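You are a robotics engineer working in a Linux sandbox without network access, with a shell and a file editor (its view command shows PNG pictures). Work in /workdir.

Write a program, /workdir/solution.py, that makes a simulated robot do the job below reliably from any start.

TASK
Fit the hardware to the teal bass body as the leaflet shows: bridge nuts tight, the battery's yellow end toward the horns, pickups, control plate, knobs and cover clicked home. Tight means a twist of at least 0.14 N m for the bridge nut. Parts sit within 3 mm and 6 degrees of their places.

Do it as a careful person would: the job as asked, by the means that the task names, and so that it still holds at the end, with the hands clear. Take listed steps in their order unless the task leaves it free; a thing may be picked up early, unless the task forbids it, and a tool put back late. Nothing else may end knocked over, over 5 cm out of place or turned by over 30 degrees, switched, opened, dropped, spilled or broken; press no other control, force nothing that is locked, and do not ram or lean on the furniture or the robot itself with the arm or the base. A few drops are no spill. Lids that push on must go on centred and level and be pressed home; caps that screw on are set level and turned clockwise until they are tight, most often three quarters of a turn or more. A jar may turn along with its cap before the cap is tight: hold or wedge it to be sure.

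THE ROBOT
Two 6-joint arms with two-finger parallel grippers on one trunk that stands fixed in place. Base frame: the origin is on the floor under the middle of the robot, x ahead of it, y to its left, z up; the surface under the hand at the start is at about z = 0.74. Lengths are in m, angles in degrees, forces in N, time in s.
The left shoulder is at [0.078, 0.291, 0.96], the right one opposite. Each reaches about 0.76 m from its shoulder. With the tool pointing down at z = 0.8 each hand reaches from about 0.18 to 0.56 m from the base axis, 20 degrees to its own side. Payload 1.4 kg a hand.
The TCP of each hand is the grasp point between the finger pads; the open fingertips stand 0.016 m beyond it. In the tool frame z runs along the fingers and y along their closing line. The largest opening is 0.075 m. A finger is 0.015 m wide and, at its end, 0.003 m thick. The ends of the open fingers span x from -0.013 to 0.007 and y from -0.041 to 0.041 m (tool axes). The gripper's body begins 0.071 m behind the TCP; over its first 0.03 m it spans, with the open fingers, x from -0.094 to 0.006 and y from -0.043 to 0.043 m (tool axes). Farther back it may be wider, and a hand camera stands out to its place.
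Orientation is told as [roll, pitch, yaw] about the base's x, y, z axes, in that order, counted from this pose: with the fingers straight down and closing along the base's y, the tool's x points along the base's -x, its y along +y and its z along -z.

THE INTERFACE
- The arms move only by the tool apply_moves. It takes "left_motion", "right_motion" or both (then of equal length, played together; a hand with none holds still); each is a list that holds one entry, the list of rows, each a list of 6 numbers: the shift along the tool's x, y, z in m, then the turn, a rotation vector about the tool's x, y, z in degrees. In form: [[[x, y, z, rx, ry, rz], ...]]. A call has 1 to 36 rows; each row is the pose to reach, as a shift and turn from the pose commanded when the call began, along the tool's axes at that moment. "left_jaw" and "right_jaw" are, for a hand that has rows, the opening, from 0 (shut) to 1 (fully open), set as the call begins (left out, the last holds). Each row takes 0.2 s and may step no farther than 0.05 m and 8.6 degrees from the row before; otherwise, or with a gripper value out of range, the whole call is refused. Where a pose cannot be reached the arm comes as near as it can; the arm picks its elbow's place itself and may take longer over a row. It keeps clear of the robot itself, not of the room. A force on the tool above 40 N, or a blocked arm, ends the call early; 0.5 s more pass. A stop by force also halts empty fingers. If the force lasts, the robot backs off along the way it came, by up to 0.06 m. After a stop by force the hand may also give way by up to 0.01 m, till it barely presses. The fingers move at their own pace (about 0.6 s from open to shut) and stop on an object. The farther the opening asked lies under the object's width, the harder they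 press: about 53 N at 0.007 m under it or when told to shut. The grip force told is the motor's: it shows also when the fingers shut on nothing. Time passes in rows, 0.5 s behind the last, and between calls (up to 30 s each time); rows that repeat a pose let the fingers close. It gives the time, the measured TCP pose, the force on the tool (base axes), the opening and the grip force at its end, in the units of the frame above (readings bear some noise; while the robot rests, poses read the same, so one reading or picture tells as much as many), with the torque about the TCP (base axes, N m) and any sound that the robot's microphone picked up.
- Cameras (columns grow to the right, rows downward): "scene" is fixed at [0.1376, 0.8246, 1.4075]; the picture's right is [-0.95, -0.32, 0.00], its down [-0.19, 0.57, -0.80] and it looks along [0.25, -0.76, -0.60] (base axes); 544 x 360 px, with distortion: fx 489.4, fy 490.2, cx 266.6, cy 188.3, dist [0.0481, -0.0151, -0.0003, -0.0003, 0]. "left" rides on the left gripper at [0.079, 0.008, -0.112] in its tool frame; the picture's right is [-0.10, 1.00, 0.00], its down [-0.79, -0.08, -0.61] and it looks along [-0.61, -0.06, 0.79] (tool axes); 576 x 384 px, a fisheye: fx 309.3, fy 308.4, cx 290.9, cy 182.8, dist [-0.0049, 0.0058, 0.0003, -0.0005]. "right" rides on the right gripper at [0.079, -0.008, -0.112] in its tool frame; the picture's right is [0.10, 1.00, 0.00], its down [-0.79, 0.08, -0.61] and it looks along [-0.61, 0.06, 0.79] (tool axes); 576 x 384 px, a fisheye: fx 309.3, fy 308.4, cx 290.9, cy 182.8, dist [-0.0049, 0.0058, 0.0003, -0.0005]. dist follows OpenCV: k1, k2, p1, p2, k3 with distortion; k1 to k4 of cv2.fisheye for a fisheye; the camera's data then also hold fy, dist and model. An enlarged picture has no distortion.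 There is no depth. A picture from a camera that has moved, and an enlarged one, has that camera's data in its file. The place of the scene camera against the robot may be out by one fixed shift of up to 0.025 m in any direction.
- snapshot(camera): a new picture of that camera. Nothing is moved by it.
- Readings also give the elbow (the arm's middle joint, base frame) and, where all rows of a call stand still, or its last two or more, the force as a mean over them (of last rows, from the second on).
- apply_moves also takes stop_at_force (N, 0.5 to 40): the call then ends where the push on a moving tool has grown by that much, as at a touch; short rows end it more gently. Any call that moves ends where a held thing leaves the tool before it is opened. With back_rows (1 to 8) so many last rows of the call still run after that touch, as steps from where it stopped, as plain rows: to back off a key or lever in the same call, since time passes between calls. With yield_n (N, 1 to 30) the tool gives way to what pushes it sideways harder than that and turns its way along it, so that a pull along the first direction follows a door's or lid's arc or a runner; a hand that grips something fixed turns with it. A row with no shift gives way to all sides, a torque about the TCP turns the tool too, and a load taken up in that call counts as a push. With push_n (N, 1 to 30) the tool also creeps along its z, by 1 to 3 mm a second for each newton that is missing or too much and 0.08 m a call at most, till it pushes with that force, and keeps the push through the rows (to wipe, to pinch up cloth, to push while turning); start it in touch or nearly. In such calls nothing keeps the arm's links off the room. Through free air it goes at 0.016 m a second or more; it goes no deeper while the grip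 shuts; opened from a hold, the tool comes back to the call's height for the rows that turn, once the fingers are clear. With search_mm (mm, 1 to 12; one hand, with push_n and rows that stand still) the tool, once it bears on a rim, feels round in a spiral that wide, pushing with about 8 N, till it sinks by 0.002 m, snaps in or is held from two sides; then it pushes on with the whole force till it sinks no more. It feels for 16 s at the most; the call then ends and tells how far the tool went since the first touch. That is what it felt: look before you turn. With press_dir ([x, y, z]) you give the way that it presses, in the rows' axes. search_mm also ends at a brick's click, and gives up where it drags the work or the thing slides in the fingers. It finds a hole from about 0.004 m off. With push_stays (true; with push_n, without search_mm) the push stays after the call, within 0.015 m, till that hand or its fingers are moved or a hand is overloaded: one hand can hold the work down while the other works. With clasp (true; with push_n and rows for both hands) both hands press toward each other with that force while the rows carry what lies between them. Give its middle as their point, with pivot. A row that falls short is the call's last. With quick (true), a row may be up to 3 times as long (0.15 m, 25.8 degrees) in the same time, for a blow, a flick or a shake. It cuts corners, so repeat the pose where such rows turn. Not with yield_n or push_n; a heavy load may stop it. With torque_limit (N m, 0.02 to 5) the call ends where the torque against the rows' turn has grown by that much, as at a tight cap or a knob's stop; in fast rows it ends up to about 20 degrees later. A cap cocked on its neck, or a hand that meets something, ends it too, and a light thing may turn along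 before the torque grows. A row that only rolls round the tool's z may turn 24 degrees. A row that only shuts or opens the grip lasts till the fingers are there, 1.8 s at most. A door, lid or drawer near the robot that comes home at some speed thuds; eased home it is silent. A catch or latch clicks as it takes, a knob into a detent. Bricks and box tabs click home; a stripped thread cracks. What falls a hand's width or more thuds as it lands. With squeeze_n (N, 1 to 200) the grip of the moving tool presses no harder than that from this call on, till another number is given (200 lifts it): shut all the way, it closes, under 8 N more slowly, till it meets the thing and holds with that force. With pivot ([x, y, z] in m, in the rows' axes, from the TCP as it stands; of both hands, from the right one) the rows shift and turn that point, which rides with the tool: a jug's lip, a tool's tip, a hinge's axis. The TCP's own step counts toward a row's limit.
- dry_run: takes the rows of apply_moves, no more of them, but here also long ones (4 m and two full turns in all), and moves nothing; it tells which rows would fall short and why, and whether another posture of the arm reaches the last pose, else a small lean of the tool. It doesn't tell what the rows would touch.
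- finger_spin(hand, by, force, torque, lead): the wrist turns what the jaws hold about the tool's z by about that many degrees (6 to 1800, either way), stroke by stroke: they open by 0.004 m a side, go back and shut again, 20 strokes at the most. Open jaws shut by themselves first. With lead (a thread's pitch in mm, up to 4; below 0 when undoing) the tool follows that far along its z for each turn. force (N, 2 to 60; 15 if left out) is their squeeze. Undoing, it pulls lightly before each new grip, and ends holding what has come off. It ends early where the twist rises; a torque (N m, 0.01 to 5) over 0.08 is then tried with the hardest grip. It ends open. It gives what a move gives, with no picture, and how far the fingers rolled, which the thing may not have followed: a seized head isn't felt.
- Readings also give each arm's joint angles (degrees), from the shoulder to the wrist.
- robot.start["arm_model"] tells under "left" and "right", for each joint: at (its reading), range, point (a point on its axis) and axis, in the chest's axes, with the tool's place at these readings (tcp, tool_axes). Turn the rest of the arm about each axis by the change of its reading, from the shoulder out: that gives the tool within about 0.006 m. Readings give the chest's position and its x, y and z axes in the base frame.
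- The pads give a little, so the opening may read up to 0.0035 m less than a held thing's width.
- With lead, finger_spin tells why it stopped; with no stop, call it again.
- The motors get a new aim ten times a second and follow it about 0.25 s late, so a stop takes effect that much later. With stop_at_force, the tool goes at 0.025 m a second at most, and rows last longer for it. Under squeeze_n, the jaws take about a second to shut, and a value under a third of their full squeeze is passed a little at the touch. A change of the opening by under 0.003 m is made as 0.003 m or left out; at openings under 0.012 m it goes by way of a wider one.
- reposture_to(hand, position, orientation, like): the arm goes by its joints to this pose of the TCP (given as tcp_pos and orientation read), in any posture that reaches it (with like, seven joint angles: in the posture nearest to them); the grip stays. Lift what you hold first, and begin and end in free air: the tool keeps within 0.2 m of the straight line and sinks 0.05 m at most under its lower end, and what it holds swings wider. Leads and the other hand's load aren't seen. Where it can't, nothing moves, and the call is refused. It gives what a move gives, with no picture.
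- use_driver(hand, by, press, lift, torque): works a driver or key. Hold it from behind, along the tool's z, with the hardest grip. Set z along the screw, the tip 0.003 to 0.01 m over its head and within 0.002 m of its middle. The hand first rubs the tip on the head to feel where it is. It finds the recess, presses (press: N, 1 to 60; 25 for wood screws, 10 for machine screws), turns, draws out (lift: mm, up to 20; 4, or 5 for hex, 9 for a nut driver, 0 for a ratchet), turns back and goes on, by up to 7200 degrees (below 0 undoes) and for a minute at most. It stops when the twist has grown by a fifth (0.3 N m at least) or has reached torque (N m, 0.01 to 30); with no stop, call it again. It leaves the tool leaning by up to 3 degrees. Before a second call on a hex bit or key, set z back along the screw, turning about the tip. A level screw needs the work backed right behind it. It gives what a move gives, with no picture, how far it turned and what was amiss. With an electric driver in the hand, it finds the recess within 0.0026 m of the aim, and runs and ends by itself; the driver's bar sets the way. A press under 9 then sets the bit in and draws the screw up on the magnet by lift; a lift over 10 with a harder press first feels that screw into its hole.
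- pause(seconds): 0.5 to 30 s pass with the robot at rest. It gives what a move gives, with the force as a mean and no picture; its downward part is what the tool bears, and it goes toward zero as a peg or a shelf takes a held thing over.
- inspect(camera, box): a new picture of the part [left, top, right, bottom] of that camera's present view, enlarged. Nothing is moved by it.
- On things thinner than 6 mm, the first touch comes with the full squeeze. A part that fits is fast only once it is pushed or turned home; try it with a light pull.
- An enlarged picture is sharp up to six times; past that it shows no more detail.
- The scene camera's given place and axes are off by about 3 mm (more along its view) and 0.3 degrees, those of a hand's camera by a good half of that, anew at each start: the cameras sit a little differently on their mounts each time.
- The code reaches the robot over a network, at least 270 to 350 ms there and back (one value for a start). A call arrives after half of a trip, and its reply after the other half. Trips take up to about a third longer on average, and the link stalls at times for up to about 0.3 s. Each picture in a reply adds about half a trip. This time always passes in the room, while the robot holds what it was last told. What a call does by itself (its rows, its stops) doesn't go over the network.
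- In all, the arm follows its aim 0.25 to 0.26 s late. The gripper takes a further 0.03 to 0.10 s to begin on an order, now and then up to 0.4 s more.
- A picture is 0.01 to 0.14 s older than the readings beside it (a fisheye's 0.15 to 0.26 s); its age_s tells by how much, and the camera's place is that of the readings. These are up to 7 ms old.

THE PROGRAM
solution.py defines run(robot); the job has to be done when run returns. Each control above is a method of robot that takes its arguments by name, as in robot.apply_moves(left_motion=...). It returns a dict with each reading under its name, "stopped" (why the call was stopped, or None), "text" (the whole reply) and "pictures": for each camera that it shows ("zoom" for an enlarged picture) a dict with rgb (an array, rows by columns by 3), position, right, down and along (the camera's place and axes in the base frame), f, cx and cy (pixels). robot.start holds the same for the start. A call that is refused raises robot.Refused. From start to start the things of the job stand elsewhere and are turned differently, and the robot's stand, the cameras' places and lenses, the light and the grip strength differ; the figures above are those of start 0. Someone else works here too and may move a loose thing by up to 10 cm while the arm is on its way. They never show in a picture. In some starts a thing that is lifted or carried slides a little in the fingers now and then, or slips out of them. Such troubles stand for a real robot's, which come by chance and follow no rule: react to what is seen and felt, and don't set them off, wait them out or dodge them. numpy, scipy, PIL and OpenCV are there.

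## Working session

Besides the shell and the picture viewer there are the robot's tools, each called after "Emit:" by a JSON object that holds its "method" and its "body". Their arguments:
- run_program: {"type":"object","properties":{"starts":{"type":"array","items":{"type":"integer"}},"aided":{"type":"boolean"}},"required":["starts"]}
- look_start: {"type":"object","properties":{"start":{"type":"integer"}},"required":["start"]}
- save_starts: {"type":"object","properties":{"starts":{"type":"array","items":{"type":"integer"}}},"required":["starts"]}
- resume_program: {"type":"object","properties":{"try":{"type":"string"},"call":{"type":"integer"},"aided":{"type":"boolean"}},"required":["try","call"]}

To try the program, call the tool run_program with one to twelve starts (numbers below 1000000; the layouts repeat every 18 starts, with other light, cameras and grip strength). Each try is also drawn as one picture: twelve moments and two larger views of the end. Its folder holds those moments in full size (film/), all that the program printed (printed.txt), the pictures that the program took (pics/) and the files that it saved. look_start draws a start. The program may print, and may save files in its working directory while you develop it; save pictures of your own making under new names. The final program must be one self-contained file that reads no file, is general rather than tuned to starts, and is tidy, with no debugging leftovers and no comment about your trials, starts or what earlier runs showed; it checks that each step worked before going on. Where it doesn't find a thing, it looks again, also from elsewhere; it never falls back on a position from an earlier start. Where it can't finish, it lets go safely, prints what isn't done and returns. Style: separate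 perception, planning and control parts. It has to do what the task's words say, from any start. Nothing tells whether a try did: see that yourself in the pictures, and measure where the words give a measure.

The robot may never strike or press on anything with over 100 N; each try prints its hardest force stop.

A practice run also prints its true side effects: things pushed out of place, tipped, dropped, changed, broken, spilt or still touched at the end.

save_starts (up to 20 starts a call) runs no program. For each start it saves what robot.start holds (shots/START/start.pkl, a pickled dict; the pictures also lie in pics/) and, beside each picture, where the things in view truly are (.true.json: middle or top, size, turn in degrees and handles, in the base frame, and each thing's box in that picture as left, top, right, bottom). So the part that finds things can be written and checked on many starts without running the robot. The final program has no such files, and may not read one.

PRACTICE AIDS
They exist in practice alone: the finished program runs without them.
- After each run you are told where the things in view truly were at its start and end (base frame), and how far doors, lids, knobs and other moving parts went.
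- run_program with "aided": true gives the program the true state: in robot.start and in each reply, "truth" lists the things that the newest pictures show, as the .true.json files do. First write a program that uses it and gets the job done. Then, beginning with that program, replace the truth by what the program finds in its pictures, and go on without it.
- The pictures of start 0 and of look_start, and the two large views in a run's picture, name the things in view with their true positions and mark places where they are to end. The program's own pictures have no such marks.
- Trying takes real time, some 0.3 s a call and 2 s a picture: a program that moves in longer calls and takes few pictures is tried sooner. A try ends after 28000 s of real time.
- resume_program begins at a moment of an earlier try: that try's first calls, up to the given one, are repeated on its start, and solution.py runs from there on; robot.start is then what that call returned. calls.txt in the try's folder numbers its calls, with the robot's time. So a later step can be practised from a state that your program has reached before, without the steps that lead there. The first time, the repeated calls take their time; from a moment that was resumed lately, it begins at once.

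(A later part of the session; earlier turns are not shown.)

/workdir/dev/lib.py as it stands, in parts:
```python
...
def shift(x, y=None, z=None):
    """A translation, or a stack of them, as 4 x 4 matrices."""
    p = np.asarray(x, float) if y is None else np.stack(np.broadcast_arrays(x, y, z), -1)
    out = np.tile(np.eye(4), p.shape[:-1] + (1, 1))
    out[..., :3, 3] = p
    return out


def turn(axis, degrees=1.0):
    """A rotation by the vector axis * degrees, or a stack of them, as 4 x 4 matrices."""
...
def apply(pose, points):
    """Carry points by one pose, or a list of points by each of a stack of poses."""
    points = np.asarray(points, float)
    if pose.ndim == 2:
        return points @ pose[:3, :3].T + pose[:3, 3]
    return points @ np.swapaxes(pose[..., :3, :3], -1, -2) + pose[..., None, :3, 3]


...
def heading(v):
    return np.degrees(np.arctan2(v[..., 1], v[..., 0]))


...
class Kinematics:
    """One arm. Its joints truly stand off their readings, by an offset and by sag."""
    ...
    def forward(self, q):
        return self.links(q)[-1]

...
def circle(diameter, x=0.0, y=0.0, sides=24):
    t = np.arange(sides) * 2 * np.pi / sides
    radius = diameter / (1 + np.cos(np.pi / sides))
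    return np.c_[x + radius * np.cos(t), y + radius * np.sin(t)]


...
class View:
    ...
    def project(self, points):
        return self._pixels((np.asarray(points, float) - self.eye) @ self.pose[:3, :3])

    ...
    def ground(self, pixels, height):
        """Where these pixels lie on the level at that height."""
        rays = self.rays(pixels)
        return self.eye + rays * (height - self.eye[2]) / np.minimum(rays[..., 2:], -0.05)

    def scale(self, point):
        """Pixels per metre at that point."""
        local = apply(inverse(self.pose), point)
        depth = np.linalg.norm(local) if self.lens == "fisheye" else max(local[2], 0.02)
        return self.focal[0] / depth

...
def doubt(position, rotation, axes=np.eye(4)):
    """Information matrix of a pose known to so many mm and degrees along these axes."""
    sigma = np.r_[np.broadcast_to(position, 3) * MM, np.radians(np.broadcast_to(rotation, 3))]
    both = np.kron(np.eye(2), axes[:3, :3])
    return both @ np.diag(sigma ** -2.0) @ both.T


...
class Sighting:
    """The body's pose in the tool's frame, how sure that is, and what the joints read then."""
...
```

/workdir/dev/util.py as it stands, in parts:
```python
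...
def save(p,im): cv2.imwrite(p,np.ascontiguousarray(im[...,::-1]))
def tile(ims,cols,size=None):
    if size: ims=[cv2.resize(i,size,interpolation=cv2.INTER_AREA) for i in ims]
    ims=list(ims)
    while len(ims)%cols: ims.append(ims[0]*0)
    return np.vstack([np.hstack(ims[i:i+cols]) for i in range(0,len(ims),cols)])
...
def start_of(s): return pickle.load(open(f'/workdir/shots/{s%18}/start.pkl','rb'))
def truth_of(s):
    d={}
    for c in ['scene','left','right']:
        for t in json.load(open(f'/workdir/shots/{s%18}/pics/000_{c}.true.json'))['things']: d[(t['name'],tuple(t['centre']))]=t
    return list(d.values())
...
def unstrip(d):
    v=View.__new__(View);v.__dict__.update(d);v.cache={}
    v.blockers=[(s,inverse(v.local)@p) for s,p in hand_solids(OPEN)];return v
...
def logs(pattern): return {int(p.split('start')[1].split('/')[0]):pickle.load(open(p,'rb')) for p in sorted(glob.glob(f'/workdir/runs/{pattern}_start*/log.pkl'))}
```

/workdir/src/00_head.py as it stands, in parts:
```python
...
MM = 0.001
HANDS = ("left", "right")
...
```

```bash
cd /workdir && cat dev/util.py dev/d_survey.py dev/ca.py dev/build.py; cat /tmp/truth.py; ls runs
```

```text
import pickle,json,cv2,numpy as np,time
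from lib import *
np.set_printoptions(suppress=True,precision=2,linewidth=170)
def save(p,im): cv2.imwrite(p,np.ascontiguousarray(im[...,::-1]))
def tile(ims,cols,size=None):
    if size: ims=[cv2.resize(i,size,interpolation=cv2.INTER_AREA) for i in ims]
    ims=list(ims)
    while len(ims)%cols: ims.append(ims[0]*0)
    return np.vstack([np.hstack(ims[i:i+cols]) for i in range(0,len(ims),cols)])
def overlay(v,items,scale=1,gamma=.8,text=None,crop=None,blockers=()):
    im=cv2.resize((255*(v.rgb/255)**gamma).astype(np.uint8),None,fx=scale,fy=scale,interpolation=cv2.INTER_CUBIC)
    cols=[(255,0,255),(0,255,0),(255,60,0),(0,160,255)]
    for k,(shape,pose) in enumerate(items):
        P=apply(pose,shape.edges(apply(inverse(pose),v.eye)).points);P=P[v.shows(P,0,blockers)]
        for p in (v.project(P)+.5)*scale-.5: cv2.circle(im,(int(p[0]*16),int(p[1]*16)),10,cols[k%4],-1,cv2.LINE_AA,4)
    if text: cv2.putText(im,text,(3,18),0,.6,(255,255,0),2)
    return im
def rectify(v,F,xr,yr,res):
    xs=np.arange(xr[0],xr[1],res);ys=np.arange(yr[1],yr[0],-res)
    X_,Y_=np.meshgrid(xs,ys);P=apply(F,np.stack([X_,Y_,0*X_],-1))
    return cv2.remap(v.rgb,v.project(P).astype(np.float32),None,cv2.INTER_LINEAR)
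def grid(im,xr,yr,res,step=0.02):
    im=im.copy()
    for x in np.arange(np.ceil(xr[0]/step)*step,xr[1],step):
        u=int(round((x-xr[0])/res));cv2.line(im,(u,0),(u,im.shape[0]),(255,0,255),1);cv2.putText(im,'%d'%round(x*1000),(u+2,12),0,.4,(255,255,0))
    for y in np.arange(np.ceil(yr[0]/step)*step,yr[1],step):
        u=int(round((yr[1]-y)/res));cv2.line(im,(0,u),(im.shape[1],u),(255,0,255),1);cv2.putText(im,'%d'%round(y*1000),(2,u-2),0,.4,(255,255,0))
    return im
def start_of(s): return pickle.load(open(f'/workdir/shots/{s%18}/start.pkl','rb'))
def truth_of(s):
    d={}
    for c in ['scene','left','right']:
        for t in json.load(open(f'/workdir/shots/{s%18}/pics/000_{c}.true.json'))['things']: d[(t['name'],tuple(t['centre']))]=t
    return list(d.values())
def read_pose(r,h):
    T=shift(r[h+'_tcp_pos']);T[:3,:3]=Rotation.from_euler('xyz',r[h+'_orientation'],degrees=True).as_matrix();return T@DOWN
def refine_params(make,p0,groups,sig=None,iters=3,span=.8,verbose=True):
    """groups: list of [views, pose, prior(6x6), blockers]; fits shape parameters (mm) and poses together"""
    from scipy.spatial import cKDTree
    names=list(p0);p=np.array([p0[k] for k in names],float);first=p.copy()
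    sg=np.array([(sig or {}).get(k,2.) for k in names])
    for g in groups: g.append(g[1].copy()) if len(g)==4 else None
    for it in range(iters):
        shape=make(**dict(zip(names,p)));alts=[make(**dict(zip(names,p+.1*e))) for e in np.eye(len(p))]
        H=np.diag(sg**-2.);b=(first-p)/sg**2;sup=[]
        for g in groups:
            views,pose,prior,bl,guess=g
            f=fit_shape(shape,guess,views,prior,(span*1.5,span),blockers=bl,start=pose);g[1]=pose=f.pose;sup.append(f.support)
            Js=[];rs=[];ws=[]
            for v in views:
                m=match_edges(v,shape,pose,span*MM,pose[:3,3],bl)
                if not m: continue
                def dist(sh):
                    e=sh.edges(apply(inverse(pose),v.eye));P=apply(pose,e.points);uv=v.project(P);t=unit(v.project(P+1e-4*e.along@pose[:3,:3].T)-uv)
                    n=t[:,::-1]*[1,-1];sc=v.scale(pose[:3,3])*sh.step*2
                    key=lambda uv,n:np.c_[uv,sc*(n[:,0]**2-n[:,1]**2),sc*2*n[:,0]*n[:,1]]
                    d,i=cKDTree(key(uv,n)).query(key(m.pixels,m.normal))
                    return ((uv[i]-m.pixels)*n[i]).sum(1)*np.sign((n[i]*m.normal).sum(1))
                D=np.array([dist(a) for a in alts]).T/.1;D[abs(D)>2*MM*v.scale(pose[:3,3])]=0
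                o=m.strength*np.exp(-.5*(m.offset/(max(2.5*m.grain,.3*span*MM*v.scale(pose[:3,3]))))**2);k=o.argmax(1);i=np.arange(len(k))
                Js.append(np.c_[D,m.slope]);rs.append(m.offset[i,k]);ws.append(o[i,k]*m.weight/m.grain**2)
            if not Js: continue
            J=np.vstack(Js);r=np.concatenate(rs);w=np.concatenate(ws);A=(J*w[:,None]).T@J;c=J.T@(w*r);n=len(p)
            dm=np.r_[pose[:3,3]-guess[:3,3],np.radians(twist(pose@inverse(guess))[3:])]
            A[n:,n:]+=prior;c[n:]-=prior@dm;S=A[:n,n:]@np.linalg.inv(A[n:,n:])
            H+=A[:n,:n]-S@A[n:,:n];b+=c[:n]-S@c[n:]
        p+=np.linalg.solve(H,b)
    if verbose: print('support %.2f'%np.mean(sup),' '.join('%s=%.2f(%.2f)'%(k,v,s) for k,v,s in zip(names,p,np.sqrt(np.diag(np.linalg.inv(H))))))
    return dict(zip(names,p))
def hand_view(pic,r,h,kin=None,mount=np.eye(4),opening=None):
    v=View(pic);A=read_pose(r,h);C=mount@inverse(A)@v.pose
    v.hand,v.read=h,A;v.local=C
    v.pose=(kin.true_pose(A) if kin else A)@C
    v.blockers=[(s,inverse(C)@p) for s,p in hand_solids(r[h+'_width'])]
    return v
def unstrip(d):
    v=View.__new__(View);v.__dict__.update(d);v.cache={}
    v.blockers=[(s,inverse(v.local)@p) for s,p in hand_solids(OPEN)];return v
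import glob
def logs(pattern): return {int(p.split('start')[1].split('/')[0]):pickle.load(open(p,'rb')) for p in sorted(glob.glob(f'/workdir/runs/{pattern}_start*/log.pkl'))}
def run(robot):
    import pickle,time,sys
    sys.path.insert(0,'/workdir/dev')
    np.set_printoptions(suppress=True,precision=2,linewidth=170)
    b=Bench(robot);t0=time.time()
    body=b.find_body();body=shift(*body[:2,3],.792)@turn(Z,heading(body[:3,0]));b.settle(body,guess_mat(body))
    b.calibrate()
    print('body',twist(b.body)*[1e3,1e3,1e3,1,1,1],'mat',(twist(inverse(b.body)@b.mat)*[1e3,1e3,1e3,1,1,1])[[0,1,5]],round(b.matfit.support,2),b.misses.round(1))
    for a in b.arms.values(): print(a.kinematics.offset,a.kinematics.sag,twist(a.mount)[:3]*1e3)
    print('t',time.time()-t0,time.process_time())
    def strip(v): 
        return {k:x for k,x in vars(v).items() if k not in('cache','blockers')}
    log=dict(body=b.body,mat=b.mat,cal=[strip(v) for v in b.cal_views],sight=[vars(s) for s in b.sightings],survey=[],zoom=[],close=[],kin={h:(a.kinematics.offset,a.kinematics.sag,a.mount) for h,a in b.arms.items()})
    import json,glob
    p0=np.array(robot.start['left_tcp_pos']);best=None
    truth={}
    orig=b.link.call
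    def call(c,**k):
        r=orig(c,**k)
        tr=r.get('truth') or []
        for t in (tr['things'] if isinstance(tr,dict) else tr):
            if t['name']!='bass body': truth[(t['name'],tuple(np.round(t['centre'],2)))]=t
        return r
    b.link.call=call
    T=b.bare;hi=Terrain(np.maximum(T.heights,.79))
    for hand in HANDS[::-1]:
        arm=b.use(hand);side=arm.kinematics.side
        pts=np.array([(x,y*side,0.) for x in np.arange(-.2,.3,.02) for y in np.arange(0,.47,.02)]);pts=apply(b.mat,pts)
        pts=pts[T.height(pts,.004)<b.mat[2,3]+.003];pts[:,2]=T.height(pts)+.008
        todo=np.ones(len(pts));done=set()
        for n in range(5):
            q,shown,ray=sight_options(T,arm.kinematics,arm.lens,pts[todo>0],(.22,.32),.05,b.rng)
            good=shown&(np.linalg.norm(ray,axis=2)<.38)&(angle(ray,Z)<48)
            k=np.argmax(good.sum(1)*(1-.1*travel(arm.angles,q)))
            if good[k].sum()<6: break
            arm.go(hi,q[k],OPEN,.004);v=arm.snapshot();todo[np.flatnonzero(todo)[good[k]]]=0
            print(hand,n,good[k].sum(),int(todo.sum()),end=' | ')
            log['survey'].append(strip(v))
            for key,t in list(truth.items()):
                c=np.array(t['centre'])
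                if key in done or not v.shows(c[None],25)[0] or T.hides(v.eye,c[None])[0] or angle(v.eye-c,Z)>50: continue
                done.add(key);z=arm.enlarge(c[None]+b.rng.normal(0,.004,3),max(t['size'])/2+.025);log['zoom'].append((strip(z),t))
            if todo.sum()<6: break
        for key,t in list(truth.items()):
            c=np.array(t['centre'])
            if (c[1]-b.mat[1,3])*side<0: continue
            tg=c+np.array([(i,j,.004) for i in(-1,0,1) for j in(-1,0,1)])*[max(t['size'])/3,max(t['size'])/3,1]
            q,shown,ray=sight_options(T,arm.kinematics,arm.lens,tg,(.19,.24),.035,b.rng)
            if not len(q): print('noview',key);continue
            k=np.argmax(shown.mean(1)*5-.3*travel(arm.angles,q)-abs(angle(ray[:,4],Z)-28)/30)
            try: arm.go(hi,q[k],OPEN,.004)
            except Trouble as e: print(e);continue
            log['close'].append((strip(arm.enlarge(c[None],max(t['size'])/2+.02)),t))
    print(len(truth),len(log['zoom']),len(log['close']),'t',time.time()-t0,time.process_time())
    pickle.dump(log,open('log.pkl','wb'))
from util import *
LG=logs('009')
for s,L in LG.items():
    st=start_of(s);K={h:Kinematics(st,h) for h in HANDS};SG=[Sighting(**d) for d in L['sight']]
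    body,d=calibrate(K,SG,L['body'])
    for g in SG:
        k=K[g.hand];seen=k.forward(g.joints+k.error(g.joints))@g.body
        cam=k.forward(g.joints+k.error(g.joints))
        e=body@inverse(seen)@cam
        sd=np.sqrt(np.diag(np.linalg.inv(g.information)))*[1e3,1e3,1e3,57,57,57]
        print(g.hand[0],g.joints.round(0),(e[:3,3]-cam[:3,3])*1e3,twist(e@inverse(cam))[3:],(k.solve(e)-k.solve(cam)),sd[[0,2,3]])
    ims=[overlay(unstrip(v),[(BODY,L['body']),(Shape(MAT.solids+LEAFLET.solids,step=6,creases=1),L['mat'])]) for v in L['cal']]
save('/tmp/a.png',tile(ims[::2]+ims[1:2],4,(480,320)))
import glob,sys
parts=sorted(glob.glob('/workdir/src/*.py'))
text=''.join(open(p).read() for p in parts).rstrip()+'\n'
open('/workdir/dev/lib.py','w').write(text)
if len(sys.argv)>1:
    extra='' if sys.argv[1]=='final' else '\n\n'+''.join(open(f'/workdir/dev/{a}').read() for a in sys.argv[1:])
    open('/workdir/solution.py','w').write(text+extra)
import json,glob
for s in range(18):
    d={}
    for c in ['scene','left','right']:
        for t in json.load(open(f'shots/{s}/pics/000_{c}.true.json'))['things']:
            d[(t['name'],tuple(t['centre']))]=t
    print('--- start',s,len(d))
    for k in sorted(d):
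        t=d[k]; print('  %-15s'%t['name'],t['centre'],t['size'],'yaw',t['yaw'],'tilt',t['tilt'],t['foot_top_z'], {a:b for a,b in t.items() if a not in('name','centre','size','yaw','tilt','foot_top_z','box')} or '')
002_start13
003_start13
004_start4
005_start0
006_start0
007_start0
007_start7
008_start7
008_start9
009_start0
009_start6
```

View /workdir/start0/pics/000_scene.png

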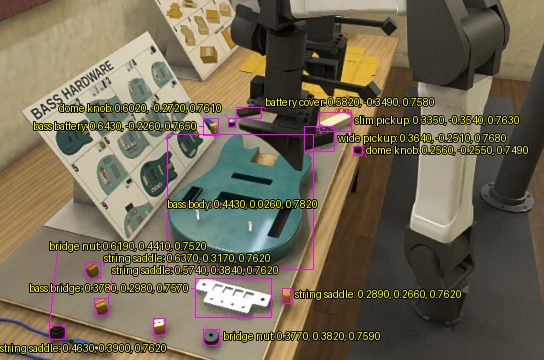

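```bash
cd /workdir && cat > /tmp/tr2.py <<'E'
import sys;sys.path.insert(0,'/workdir/dev')
from util import *
ab={'bass body':'BODY','bass bridge':'br','string saddle':'sa','bass battery':'bat','wide pickup':'wide','slim pickup':'slim','bridge nut':'nut','control plate':'pl','dome knob':'kn','battery cover':'cov'}
for s in range(18):
    T=sorted(truth_of(s),key=lambda t:t['name'])
    print(s,' '.join('%s(%d,%d,%d%s)'%(ab.get(t['name'],t['name']),*[round(1e3*c) for c in t['centre']],'' if t['tilt']<3 else ' T%d'%t['tilt']) for t in T))
E
python3 /tmp/tr2.py; cd dev; python3 ca.py
```

```text
0 bat(643,-226,765) BODY(443,26,782) br(378,298,757) cov(582,-349,758) nut(377,382,759) nut(619,441,752 T154) pl(466,-309,766 T78) kn(529,-265,761) kn(602,-272,761) kn(256,-255,749 T180) slim(335,-354,763 T88) sa(463,390,762) sa(289,266,762) sa(574,384,762) sa(637,317,762) wide(364,-251,768)
1 bat(628,-380,765) BODY(493,-124,782) br(399,130,757) cov(628,-470,758) nut(548,255,759) nut(487,275,751 T55) pl(555,-459,766 T78) kn(545,-361,761) kn(693,-434,761) kn(678,-499,761) slim(436,-483,762 T90) sa(537,101,762) sa(480,179,762) sa(636,227,762) sa(643,116,762) wide(413,-390,768)
2 bat(478,-280,765) BODY(343,-24,782) br(278,248,757) cov(552,-424,754 T28) nut(363,380,751 T90) nut(179,356,751 T57) pl(387,-272,766 T78) kn(539,-311,761) kn(287,-471,749 T87) kn(470,-367,761) slim(263,-370,768) sa(268,354,762) sa(213,311,762) sa(487,278,762) sa(471,206,762) wide(215,-303,768)
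3 bat(565,-298,765) BODY(443,-24,782) br(378,248,757) cov(545,-391,758) nut(296,332,759) nut(496,314,759) pl(473,-388,766 T78) kn(651,-318,761) kn(279,-376,749) kn(631,-391,761) slim(382,-438,756 T180) sa(275,74,750) sa(273,176,750) sa(574,281,762) sa(496,215,762) wide(382,-315,768)
4 bat(503,-171,765) BODY(399,79,783) br(362,379,757) cov(610,-274,758) nut(571,457,759) nut(528,398,759) pl(430,-266,766 T78) kn(560,-176,761) kn(533,-309,761) kn(237,-181,761) slim(398,-201,762 T90) sa(467,442,762) sa(268,433,762) sa(508,449,762) sa(542,341,762) wide(314,-176,768)
5 bat(653,-261,765) BODY(465,-20,782) br(410,254,757) cov(587,-371,758) nut(303,116,749 T19) nut(382,356,759) pl(480,-332,766 T78) kn(537,-250,761) kn(422,-442,749 T180) kn(537,-445,749 T180) slim(330,-354,762 T90) sa(614,321,762) sa(497,340,762) sa(563,276,762) sa(671,257,762) wide(648,-369,768)
6 bat(510,-230,765) BODY(337,56,782) br(361,342,757) cov(525,-302,758) nut(458,373,759) nut(190,383,751 T51) pl(394,-284,770) kn(460,-248,761) kn(353,-290,761) kn(606,-293,761) slim(266,-314,762 T90) sa(497,372,762) sa(553,350,762) sa(466,430,747 T90) sa(531,267,762) wide(259,-234,768)
7 bat(495,-303,765) BODY(343,-24,782) br(389,278,757) cov(502,-417,758 T20) nut(444,375,751 T57) nut(492,301,759) pl(360,-330,770) kn(548,-281,761) kn(561,-372,761) kn(402,-400,761) slim(291,-366,762 T90) sa(168,158,747 T90) sa(535,273,762) sa(224,387,748 T90) sa(443,245,762) wide(263,-290,768)
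8 bat(584,-395,765) BODY(393,-124,782) br(328,148,757) cov(539,-518,757 T19) nut(261,259,759) nut(427,143,759) pl(435,-430,766 T78) kn(482,-357,761) kn(552,-453,761) kn(368,-491,761) slim(274,-502,762 T90) sa(591,209,762) sa(220,-57,747 T90) sa(448,264,762) sa(599,155,762) wide(242,-385,768)
9 bat(597,-287,765) BODY(393,-24,782) br(305,275,757) cov(607,-363,758) nut(289,218,759) nut(535,277,759) pl(410,-330,770) kn(525,-281,761) kn(242,-338,761) kn(282,-383,761) slim(223,-220,756 T118) sa(216,75,747 T90) sa(473,301,762) sa(289,338,762) sa(493,245,762) wide(313,-290,768)
10 bat(513,-271,765) BODY(393,-24,782) br(328,248,757) cov(579,-336,758) nut(436,207,759) nut(306,314,759) pl(410,-330,770) kn(452,-254,761) kn(210,-265,749 T180) kn(267,-425,749 T89) slim(506,-399,762 T90) sa(432,385,747 T90) sa(582,339,762) sa(463,305,762) sa(589,235,762) wide(313,-290,768)
11 bat(698,-331,765) BODY(493,-74,782) br(428,198,757) cov(697,-440,758) nut(572,295,759) nut(491,302,759) pl(597,-406,766 T78) kn(553,-300,761) kn(679,-389,761) kn(445,-413,761) slim(381,-440,762 T90) sa(422,258,762) sa(325,14,753 T29) sa(523,244,762) sa(572,152,762) wide(413,-340,768)
12 bat(677,-246,765) BODY(443,26,782) br(632,352,757) cov(670,-341,758) nut(483,308,759) nut(375,303,759) pl(460,-280,770) kn(520,-225,761) kn(425,-394,749 T180) kn(588,-335,761) slim(334,-322,762 T90) sa(432,404,762) sa(278,194,750) sa(444,289,762) sa(579,252,762) wide(363,-240,768)
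13 bat(557,-354,765) BODY(446,-80,782) br(399,195,757) cov(461,-338,758) nut(295,188,747) nut(479,324,751 T90) pl(356,-469,766 T61) kn(506,-336,761) kn(276,-382,761) kn(497,-470,761) slim(658,-411,762 T90) sa(554,243,762) sa(336,293,762) sa(595,244,762) sa(656,150,762) wide(358,-376,768)
14 bat(516,-353,765) BODY(357,-69,782) br(294,203,757) cov(470,-464,757 T20) nut(265,283,759) nut(350,288,759) pl(372,-376,770) kn(579,-328,761) kn(570,-440,761) kn(446,-373,761) slim(275,-415,768) sa(181,147,748 T90) sa(427,267,762) sa(436,298,762) sa(425,156,762) wide(249,-345,768)
15 bat(566,-321,765) BODY(343,-24,782) br(294,240,757) cov(571,-407,758) nut(281,315,759) nut(487,348,759) pl(363,-346,766 T78) kn(474,-288,761) kn(420,-330,761) kn(420,-385,761) slim(262,-337,762 T90) sa(179,371,750) sa(371,330,762) sa(441,343,762) sa(407,244,762) wide(227,-272,768)
16 bat(541,-266,765) BODY(443,-24,782) br(378,248,757) cov(578,-370,758) nut(490,205,759) nut(267,104,751 T90) pl(461,-319,766 T78) kn(632,-311,761) kn(511,-379,761) kn(650,-438,749 T180) slim(389,-385,762 T90) sa(644,273,762) sa(590,291,762) sa(619,358,762) sa(657,242,762) wide(363,-290,768)
17 bat(537,-214,765) BODY(331,72,782) br(213,326,757) cov(470,-273,758) nut(351,415,759) nut(364,301,759) pl(352,-234,770) kn(454,-208,761) kn(560,-271,761) kn(399,-368,749 T87) slim(278,-289,762 T90) sa(475,440,762) sa(296,420,762) sa(481,393,762) sa(474,344,762) wide(234,-213,768)
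l [26. 23. 84. 66. 78. 26.] [ 0.   -0.89  0.13] [ 0.41 -0.24  0.21] [ 0.32 -0.01 -0.11  0.01  0.55  0.44] [0.13 0.21 0.1 ]
l [-10.  10. 142.   0.  21.  73.] [-0.13 -1.17  1.46] [0.27 0.21 0.06] [ 0.27 -0.57 -0.04  0.45  0.43  0.36] [0.25 0.3  0.1 ]
l [ 60.  -7. 151.  -9. 132. -77.] [-0.18 -0.52  0.23] [ 0.28 -0.19 -0.17] [ 0.15  0.11  0.05 -0.24  0.2  -0.32] [0.22 0.25 0.09]
l [ 65.  37. 101.  61. 152. -89.] [ 1.01 -0.27 -1.99] [-0.04 -0.12  0.41] [-0.13  0.74 -0.63  0.39  0.01  0.65] [0.11 0.2  0.09]
l [ 40. -42. 155.  25.  89.  97.] [-0.77 -1.07  0.19] [ 0.44 -0.02  0.15] [ 0.94  0.22 -0.36  0.42  1.    0.55] [0.4  0.29 0.09]
l [ 13. -11. 130.  31.  75. -94.] [-0.94 -0.71  1.59] [-0.1   0.05  0.07] [ 0.17 -0.28 -0.16  0.39  0.04  0.27] [0.14 0.21 0.09]
l [-11.  63.  57.  74.  29.  96.] [-0.27 -1.03 -0.58] [ 0.06 -0.04 -0.12] [ 0.12 -0.04  0.17 -0.2   0.05  0.03] [0.14 0.22 0.08]
r [  3.  43.  87.  23.  29. 108.] [0.89 0.62 0.27] [-0.25  0.3  -0.18] [ 0.1   0.02 -0.34  0.39  0.34  0.28] [0.1  0.22 0.09]
r [  67.   54.   57.   71.  136. -100.] [-0.24 -0.18 -2.28] [ 0.11 -0.2  -0.21] [ 0.05  0.16  0.31 -0.38  0.14  0.37] [0.09 0.19 0.09]
r [  41.   14.  158.  -51.   90. -113.] [-0.3   0.71  0.36] [0.03 0.03 0.38] [-0.08 -0.14 -0.    0.14 -0.42 -0.18] [0.1  0.18 0.08]
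r [ 50.   1. 115.  35.  92. -51.] [-0.27  0.11 -0.31] [ 0.06 -0.12  0.05] [ 0.07 -0.1   0.23 -0.25  0.06 -0.02] [0.21 0.4  0.12]
r [ 66.  39.  61.  57. 113.  89.] [-0.18 -0.1  -2.33] [-0.51 -0.53 -0.24] [0.28 0.28 0.04 0.03 0.85 0.22] [0.34 0.25 0.09]
r [ 28.   9. 144. -28.  58. 108.] [-0.37  0.13  0.03] [-0.41  0.02 -0.06] [ 0.15 -0.32 -0.13  0.76  0.37 -0.21] [0.23 0.36 0.11]
r [23. 41. 67. 59. 57. -1.] [-0.08  2.44  0.32] [-0.16 -0.39 -0.14] [ 0.38 -0.23  0.24 -0.58  0.42  0.51] [0.13 0.2  0.07]
l [40. 21. 88. 65. 71. 53.] [ 1.62  0.61 -0.73] [ 0.73 -0.28  0.17] [ 0.07  0.31 -0.51  0.35  0.77  0.18] [0.09 0.24 0.12]
l [  65.  -37.  144.   36.  105. -109.] [-1.17  0.64 -0.77] [ 0.09  0.14 -0.3 ] [ 0.02 -0.32  0.2   0.22 -0.22 -0.19] [0.08 0.3  0.11]
l [ 66.  42.  67.  80. 121. -84.] [-1.48 -1.15 -3.23] [-0.02 -0.46  0.18] [ 0.34  0.21  0.55 -0.66  0.31  0.68] [0.09 0.17 0.1 ]
l [ -9.  -1. 168. -33.  26. 108.] [1.65 1.33 0.5 ] [-0.43  0.29 -0.38] [-0.38  0.64 -0.92  1.29 -0.79 -0.7 ] [0.15 0.25 0.08]
l [ 38. -17. 143.  26.  74.  40.] [1.41 1.46 0.11] [ 0.28 -0.28 -0.13] [-0.29  0.05 -0.19  0.24  0.16 -0.58] [0.23 0.22 0.08]
l [ 27.   8. 114.  49.  60. -86.] [-0.22 -1.26  2.64] [ 0.09 -0.02 -0.06] [ 0.28 -0.13 -0.5   0.52  0.12  0.24] [0.14 0.16 0.06]
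l [  5.  17. 132.  39.  27. 106.] [0.28 0.74 0.91] [ 0.1   0.15 -0.43] [-0.15  0.4  -0.88  1.76  0.2  -1.26] [0.12 0.21 0.09]
r [ -7.  26. 120.  62.  36.  17.] [ 2.56  0.14 -0.79] [-0.32 -0.1   0.27] [ 0.2   0.43 -0.79  0.13  0.31  0.11] [0.14 0.22 0.09]
r [ 73. -11. 130.  39. 122. -49.] [-0.31 -0.33 -0.04] [-0.01  0.15  0.17] [-0.05 -0.17  0.08  0.06 -0.22 -0.16] [0.18 0.33 0.1 ]
r [ 14.   6. 162. -40.  50. 105.] [-1.1   0.47  0.11] [-0.04  0.05  0.09] [ 0.16 -0.23  0.12  0.16  0.07  0.02] [0.13 0.2  0.08]
r [ 65.  29.  81.  78. 120.  84.] [ 0.43 -0.96  0.43] [ 0.08 -0.35  0.07] [ 0.01 -0.41  0.55 -0.38  0.29 -0.05] [0.16 0.17 0.07]
r [ 73.  42.  57.  81. 122. -84.] [-1.14 -0.09 -0.78] [-0.2   0.49 -0.09] [ 0.02  0.33 -0.59  0.67 -0.41  0.16] [0.09 0.24 0.12]
r [ 24. -30. 150.  28.  66.  73.] [ 0.21 -1.63 -0.65] [ 0.09 -0.25  0.19] [-0.57 -0.1   0.26 -0.11 -0.43 -0.7 ] [0.26 0.31 0.09]
r [ 28.  31.  79.  77.  64. -76.] [2.31 1.75 1.27] [-0.38  0.29  0.18] [ 0.15  1.14 -2.04  1.35  0.19 -0.03] [0.11 0.14 0.07]
```

```bash
cd /workdir/dev && cat > ca2.py <<'E'
from util import *
import sys
LG=logs('009')
def torques(k,q):
    # approximate gravity torque on each joint (N m)
    q=np.atleast_2d(q);s=k.side
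    F=[shift(k.base)@turn(Z,-s*q[:,0])]
    F.append(F[-1]@shift(k.HUB,0,0)@turn(Y,q[:,1]))
    F.append(F[-1]@shift(0,0,k.UPPER)@turn(Y,q[:,2]))
    F.append(F[-1]@shift(-k.KINK,0,k.FORE)@turn(Y,q[:,3]))
    F.append(F[-1]@shift(0,0,k.WRIST)@turn(X,-s*(q[:,4]-90)))
    F.append(F[-1]@turn(Z,-s*q[:,5]))
    ax=[-s*Z,Y,Y,Y,-s*X,-s*Z]
    ms=[(0,(0,0,0)),(1.5,(0,0,.13)),(1.,(-.055,0,.12)),(.47,(-.05,0,.058)),(.4,(0,0,0.0)),(.75,(0.012,0,.06))]
    T=np.zeros((len(q),6))
    for j in range(6):
        a=F[j][:,:3,:3]@ax[j]
        for i in range(j,6):
            c=apply(F[i],np.array([ms[i][1]],float))[:,0]-F[j][:,:3,3]
            T[:,j]+=(np.cross(c,[0,0,-9.81*ms[i][0]])*a).sum(1)
    return T
terms={'off':(6,[1.5]*3+[2.5]*3),'sag':(6,[.01,.1,.1,.5,1,1]),'mrot':(3,[.2]*3),'mpos':(3,[.5]*3),'tilt':(2,[.4]*2),'lash':(6,[.01,.01,.01,.5,.5,.5]),'gain':(6,[.01]*6),'bpos':(3,[2]*3),'len':(4,[1.5]*4)}
def solve(s,use):
    L=LG[s];st=start_of(s);K={h:Kinematics(st,h) for h in HANDS};SG=[Sighting(**d) for d in L['sight']]
    play=np.linalg.inv(doubt(0.6,0.15))
    wh=[np.linalg.cholesky(np.linalg.inv(4*np.linalg.inv(g.information+doubt(50,10))+play)).T for g in SG]
    spread=np.concatenate([terms[u][1] for u in use]);n=len(spread)
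    Q={h:np.array([g.joints for g in SG if g.hand==h]) for h in HANDS};B={h:np.array([g.body for g in SG if g.hand==h]) for h in HANDS}
    TQ={h:torques(K[h],Q[h]) for h in HANDS}
    def split(x):
        p={u:np.zeros(terms[u][0]) for u in terms};i=0
        for u in use: p[u]=x[i:i+terms[u][0]];i+=terms[u][0]
        return p
    def miss(x):
        pose=shift(x[:3]*MM)@turn(Z,x[3]);rows=[]
        for h,own in zip(HANDS,x[4:].reshape(2,n)):
            p=split(own);k=K[h];q=Q[h]
            qq=q+p['off']+p['sag']*TQ[h]+p['lash']*np.tanh(TQ[h]/.03)+p['gain']*(q-[30,20,90,50,90,0])
            k.UPPER,k.FORE,k.WRIST,k.PALM=np.array([.264,.245,.074,.1663])+p['len']*MM
            seen=shift(k.base+p['bpos']*MM)@turn(np.r_[p['tilt'],0])@shift(-k.base)@k.forward(qq)@shift(p['mpos']*MM)@turn(p['mrot'])@B[h]
            rows.append(np.c_[seen[:,:3,3]-pose[:3,3],Rotation.from_matrix(seen[:,:3,:3]@pose[:3,:3].T).as_rotvec()])
        return np.einsum('nij,nj->ni',wh,np.vstack(rows))
    f=lambda x:np.r_[miss(x).ravel(),x[4:]/np.tile(spread,2),(x[2]-792)/.7]
    r=least_squares(f,np.r_[L['body'][:3,3]/MM,heading(L['body'][:3,0]),np.zeros(2*n)])
    ev=r.cost*2+np.linalg.slogdet((r.jac*np.r_[1,1,1,1,np.tile(spread,2)]).T@(r.jac*np.r_[1,1,1,1,np.tile(spread,2)]))[1]
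    t=[t for t in truth_of(s) if t['name']=='bass body'][0];pose=shift(r.x[:3]*MM)@turn(Z,r.x[3])
    return ev,(miss(r.x)**2).sum(),(apply(pose,[-.0023,-.009,0])-t['centre'])[:2]*1e3,r.x[3]-t['yaw'],[split(o) for o in r.x[4:].reshape(2,n)]
if __name__=='__main__':
  for extra in [[]]+[[u] for u in list(terms)[2:]]+[['mrot','lash'],['tilt','lash'],list(terms)[2:]]:
    R=[solve(s,['off','sag']+extra) for s in LG]
    print(extra,[('%.0f chi %.0f'%r[:2],r[2].round(1),round(r[3],2)) for r in R])
    if len(extra)==1: print('     ',[p[extra[0]] for r in R for p in r[4]])
    if not extra: print('     ',[(p['off'],p['sag']) for r in R for p in r[4]])
E
python3 ca2.py
```

```text
[] [('222 chi 95', array([-0. , -0.6]), np.float64(0.07)), ('278 chi 131', array([11.9, 11.4]), np.float64(2.18))]
      [(array([ 0.5 , -0.82,  0.7 , -2.27,  1.29,  1.18]), array([ 0.  ,  0.04, -0.03,  0.41,  0.31, -0.3 ])), (array([ 0.  , -0.85,  0.3 , -1.57,  0.99, -0.97]), array([ 0.  ,  0.06, -0.01,  0.47,  0.57, -0.26])), (array([-3.2 , -0.74,  0.36,  0.49, -1.59, -2.43]), array([-0.  ,  0.09,  0.06,  0.79,  1.34,  0.2 ])), (array([ 1.1 , -0.79, -0.41, -4.22, -1.89,  3.9 ]), array([0.  , 0.06, 0.04, 0.73, 1.29, 0.22]))]
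['mrot'] [('197 chi 58', array([-0. , -0.3]), np.float64(-0.02)), ('265 chi 107', array([12.4, 11.3]), np.float64(2.08))]
      [array([-0.15, -0.16, -0.1 ]), array([ 0.02, -0.35, -0.05]), array([-0.22, -0.23, -0.1 ]), array([-0.08, -0.13,  0.13])]
['mpos'] [('207 chi 67', array([ 0.3, -0.5]), np.float64(0.03)), ('242 chi 78', array([11.6, 11.2]), np.float64(2.19))]
      [array([-0.41,  0.59,  0.48]), array([-0.91,  0.04,  0.46]), array([-1.44,  0.71, -0.34]), array([-0.71, -0.1 , -0.5 ])]
['tilt'] [('194 chi 53', array([ 0.2, -0.9]), np.float64(0.04)), ('247 chi 91', array([12.5, 10.4]), np.float64(2.02))]
      [array([ 0.03, -0.72]), array([ 0.09, -0.7 ]), array([-0.04, -0.88]), array([-0.3 , -0.22])]
['lash'] [('237 chi 93', array([-0. , -0.7]), np.float64(0.06)), ('271 chi 108', array([12.2, 11.8]), np.float64(2.2))]
      [array([-0.  , -0.  ,  0.  , -0.08,  0.03, -0.09]), array([-0.  , -0.  ,  0.  , -0.06, -0.02, -0.07]), array([ 0.  , -0.  ,  0.  ,  0.41,  0.25,  0.03]), array([ 0.  , -0.  , -0.  ,  0.39, -0.2 ,  0.05])]
['gain'] [('231 chi 73', array([ 1.5, -1.1]), np.float64(0.01)), ('279 chi 91', array([13.3, 10.1]), np.float64(1.93))]
      [array([-0.01,  0.  ,  0.  ,  0.  ,  0.  , -0.  ]), array([-0.,  0.,  0.,  0.,  0.,  0.]), array([-0.  , -0.  ,  0.  , -0.  ,  0.02,  0.  ]), array([ 0.  ,  0.01,  0.  ,  0.01,  0.01, -0.  ])]
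['bpos'] [('218 chi 85', array([ 0.3, -0.5]), np.float64(0.11)), ('267 chi 118', array([12. , 10.7]), np.float64(2.0))]
      [array([-0.08, -1.54,  1.64]), array([0.08, 1.54, 0.09]), array([0.73, 0.97, 3.34]), array([-0.73, -0.97,  0.23])]
['len'] [('221 chi 82', array([ 0.9, -0.7]), np.float64(0.06)), ('263 chi 109', array([11.3, 11.6]), np.float64(2.15))]
      [array([ 0.21, -1.32, -1.07,  1.24]), array([ 0.07,  0.21, -0.6 ,  1.01]), array([ 1.52, -2.21,  0.28, -0.87]), array([-0.78,  0.8 , -1.36, -0.77])]
['mrot', 'lash'] [('212 chi 57', array([ 0. , -0.2]), np.float64(-0.02)), ('266 chi 94', array([12.4, 11.6]), np.float64(2.12))]
['tilt', 'lash'] [('211 chi 53', array([ 0.2, -0.9]), np.float64(0.04)), ('242 chi 70', array([12.7, 11. ]), np.float64(2.05))]
['mrot', 'mpos', 'tilt', 'lash', 'gain', 'bpos', 'len'] [('215 chi 12', array([ 0.8, -0.4]), np.float64(-0.02)), ('237 chi 16', array([12.5,  9.5]), np.float64(1.79))]
```

```bash
cd /workdir/dev && ls ../runs/009_start6 ../runs/009_start6/film | head -40; cat ../runs/009_start6/printed.txt; python3 -c "
from util import *
for s in range(18):
    st=start_of(s);t=[t for t in truth_of(s) if t['name']=='bass body'][0]
    print(s,st['chest position'],st['chest axes'][0],t['centre'],t['yaw'],t['size'], st['arm_model']['left']['point'][0],st['arm_model']['right']['point'][0])
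L=logs('009')[6]
for v,t in L['close']: print(t['name'],t['centre'],t['yaw'])
"
```

```text
../runs/009_start6:
calls.txt
film
film.png
log.pkl
pics
printed.txt
solution.py

../runs/009_start6/film:
00_0s.png
01_18s.png
02_30s.png
03_52s.png
04_66s.png
05_94s.png
06_109s.png
07_136s.png
08_155s.png
09_185s.png
10_208s.png
11_234s.png
body [343.31  69.76 791.15   0.     0.    90.13] mat [-28.27 -25.91 -88.2 ] 0.35 [6.8 3.8 5.8 3.3 4.7 4.5 3.1 4.6 2.1 2.4 3.3 5.3 2.4 3.5]
[-3.35  0.53 -0.28  0.84 -1.4  -2.6 ] [-0.09  0.82  0.9 ] [ 1.35 -1.15  0.39]
[ 0.83  0.43 -0.82 -4.12 -1.85  3.7 ] [-0.25  0.24  1.42] [ 1.12  1.43 -2.23]
t 55.77717351913452 11.796887873
right 0 228 192 | right 1 93 99 | right 2 46 53 | right 3 35 18 | right 4 12 6 | left 0 231 187 | left 1 102 85 | left 2 40 45 | left 3 31 14 | left 4 11 3 | 15 15 15 t 115.64788293838501 14.97414055
0 [-0.0001, 0.0001, 0.96] [1.0, 0.0004, 0.0] [0.443, 0.026, 0.782] -90.0 [0.402, 0.27, 0.061] [0.06, 0.3, -0.0409] [0.06, -0.3, -0.0409]
1 [-0.0001, -0.0001, 0.96] [1.0, 0.0, 0.0] [0.493, -0.124, 0.782] -90.0 [0.402, 0.27, 0.061] [0.06, 0.3, -0.0409] [0.06, -0.3, -0.0409]
2 [0.0, 0.0002, 0.96] [1.0, 0.0, 0.0] [0.343, -0.024, 0.782] -90.0 [0.402, 0.27, 0.061] [0.06, 0.3, -0.0409] [0.06, -0.3, -0.0409]
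3 [0.0002, 0.0, 0.9601] [1.0, 0.0004, 0.0] [0.443, -0.024, 0.782] -90.0 [0.402, 0.27, 0.061] [0.06, 0.3, -0.0409] [0.06, -0.3, -0.0409]
4 [0.0, -0.0, 0.96] [1.0, 0.0, 0.0] [0.399, 0.079, 0.783] -93.0 [0.402, 0.27, 0.061] [0.06, 0.3, -0.0409] [0.06, -0.3, -0.0409]
5 [0.0001, 0.0, 0.96] [1.0, 0.0004, 0.0] [0.465, -0.02, 0.782] -92.0 [0.402, 0.27, 0.061] [0.06, 0.3, -0.0409] [0.06, -0.3, -0.0409]
6 [-0.0002, 0.0, 0.96] [1.0, 0.0004, 0.0] [0.337, 0.056, 0.782] 88.0 [0.402, 0.27, 0.061] [0.06, 0.3, -0.0409] [0.06, -0.3, -0.0409]
7 [0.0001, -0.0, 0.9602] [1.0, 0.0, 0.0] [0.343, -0.024, 0.782] -90.0 [0.402, 0.27, 0.061] [0.06, 0.3, -0.0409] [0.06, -0.3, -0.0409]
8 [-0.0, -0.0, 0.9601] [1.0, 0.0, 0.0] [0.393, -0.124, 0.782] -90.0 [0.402, 0.27, 0.061] [0.06, 0.3, -0.0409] [0.06, -0.3, -0.0409]
9 [0.0, 0.0, 0.9601] [1.0, 0.0004, 0.0] [0.393, -0.024, 0.782] -90.0 [0.402, 0.27, 0.061] [0.06, 0.3, -0.0409] [0.06, -0.3, -0.0409]
10 [-0.0, 0.0002, 0.9598] [1.0, 0.0, 0.0] [0.393, -0.024, 0.782] -90.0 [0.402, 0.27, 0.061] [0.06, 0.3, -0.0409] [0.06, -0.3, -0.0409]
11 [0.0, 0.0001, 0.9601] [1.0, 0.0004, 0.0] [0.493, -0.074, 0.782] -90.0 [0.402, 0.27, 0.061] [0.06, 0.3, -0.0409] [0.06, -0.3, -0.0409]
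12 [0.0001, -0.0, 0.9599] [1.0, 0.0, 0.0] [0.443, 0.026, 0.782] -90.0 [0.402, 0.27, 0.061] [0.06, 0.3, -0.0409] [0.06, -0.3, -0.0409]
13 [0.0001, -0.0001, 0.96] [1.0, 0.0, 0.0] [0.446, -0.08, 0.782] -94.0 [0.402, 0.27, 0.061] [0.06, 0.3, -0.0409] [0.06, -0.3, -0.0409]
14 [-0.0001, 0.0, 0.96] [1.0, 0.0, 0.0] [0.357, -0.069, 0.782] -90.0 [0.402, 0.27, 0.061] [0.06, 0.3, -0.0409] [0.06, -0.3, -0.0409]
15 [0.0001, 0.0001, 0.9601] [1.0, 0.0004, 0.0] [0.343, -0.024, 0.782] -90.0 [0.402, 0.27, 0.061] [0.06, 0.3, -0.0409] [0.06, -0.3, -0.0409]
16 [0.0001, 0.0001, 0.9602] [1.0, 0.0004, 0.0] [0.443, -0.024, 0.782] -90.0 [0.402, 0.27, 0.061] [0.06, 0.3, -0.0409] [0.06, -0.3, -0.0409]
17 [0.0001, 0.0, 0.96] [1.0, 0.0, 0.0] [0.331, 0.072, 0.782] -89.0 [0.402, 0.27, 0.061] [0.06, 0.3, -0.0409] [0.06, -0.3, -0.0409]
bass battery [0.51, -0.23, 0.765] -88.0
wide pickup [0.259, -0.234, 0.768] 105.0
slim pickup [0.266, -0.314, 0.762] 138.0
control plate [0.394, -0.284, 0.77] -88.0
dome knob [0.46, -0.248, 0.761] -179.0
dome knob [0.353, -0.29, 0.761] -99.0
dome knob [0.606, -0.293, 0.761] -100.0
battery cover [0.525, -0.302, 0.758] -137.0
bass bridge [0.361, 0.342, 0.757] -53.0
string saddle [0.497, 0.372, 0.762] -57.0
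string saddle [0.553, 0.35, 0.762] -29.0
string saddle [0.466, 0.43, 0.747] -179.0
string saddle [0.531, 0.267, 0.762] -118.0
bridge nut [0.458, 0.373, 0.759] -68.0
bridge nut [0.19, 0.383, 0.751] 42.0
```

View /workdir/runs/009_start6/film.png

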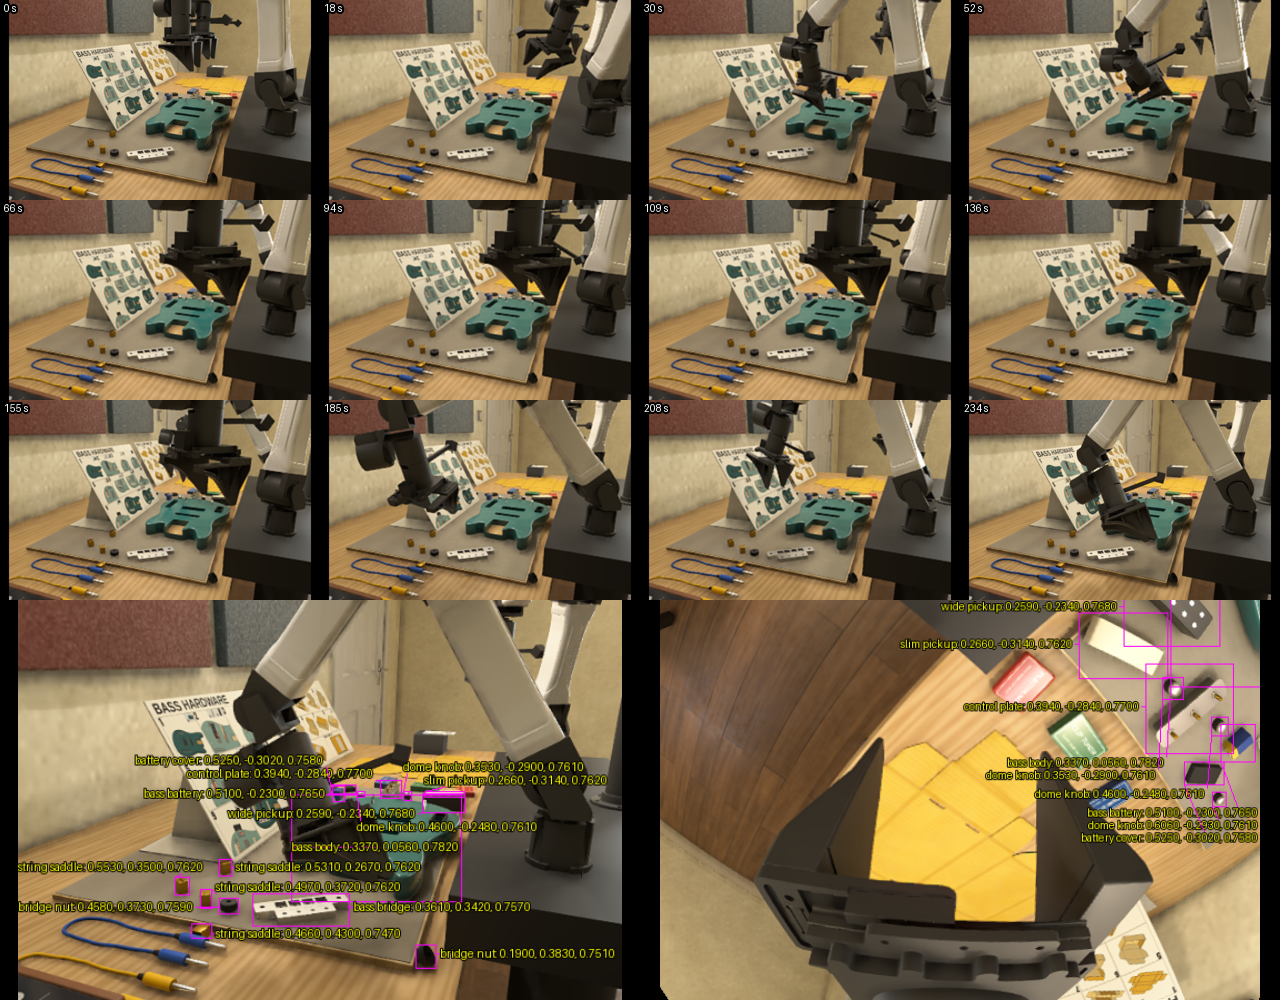

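```bash
cd /workdir/dev && cat > /tmp/c3.py <<'E'
import sys;sys.path.insert(0,'/workdir/dev')
from util import *
for s,L in logs('009').items():
    for d,t in L['close']:
        v=unstrip(d);c=np.array(t['centre'])
        g=v.ground(v.size/2,c[2]);print(s,t['name'],c,end=' ')
        ims=locals().setdefault('ims',[]);im=v.rgb.copy();p=v.project(c);cv2.circle(im,tuple(p.astype(int)),8,(255,0,255),-1);ims.append(im);print(int(v.scale(c)/100)/10)
save('/tmp/a.png',tile(ims,10,(150,150)))
E
python3 /tmp/c3.py | head -3
```

```text
0 bass battery [ 0.64 -0.23  0.77] 5.6
0 wide pickup [ 0.36 -0.25  0.77] 4.1
0 slim pickup [ 0.34 -0.35  0.76] 3.9
```

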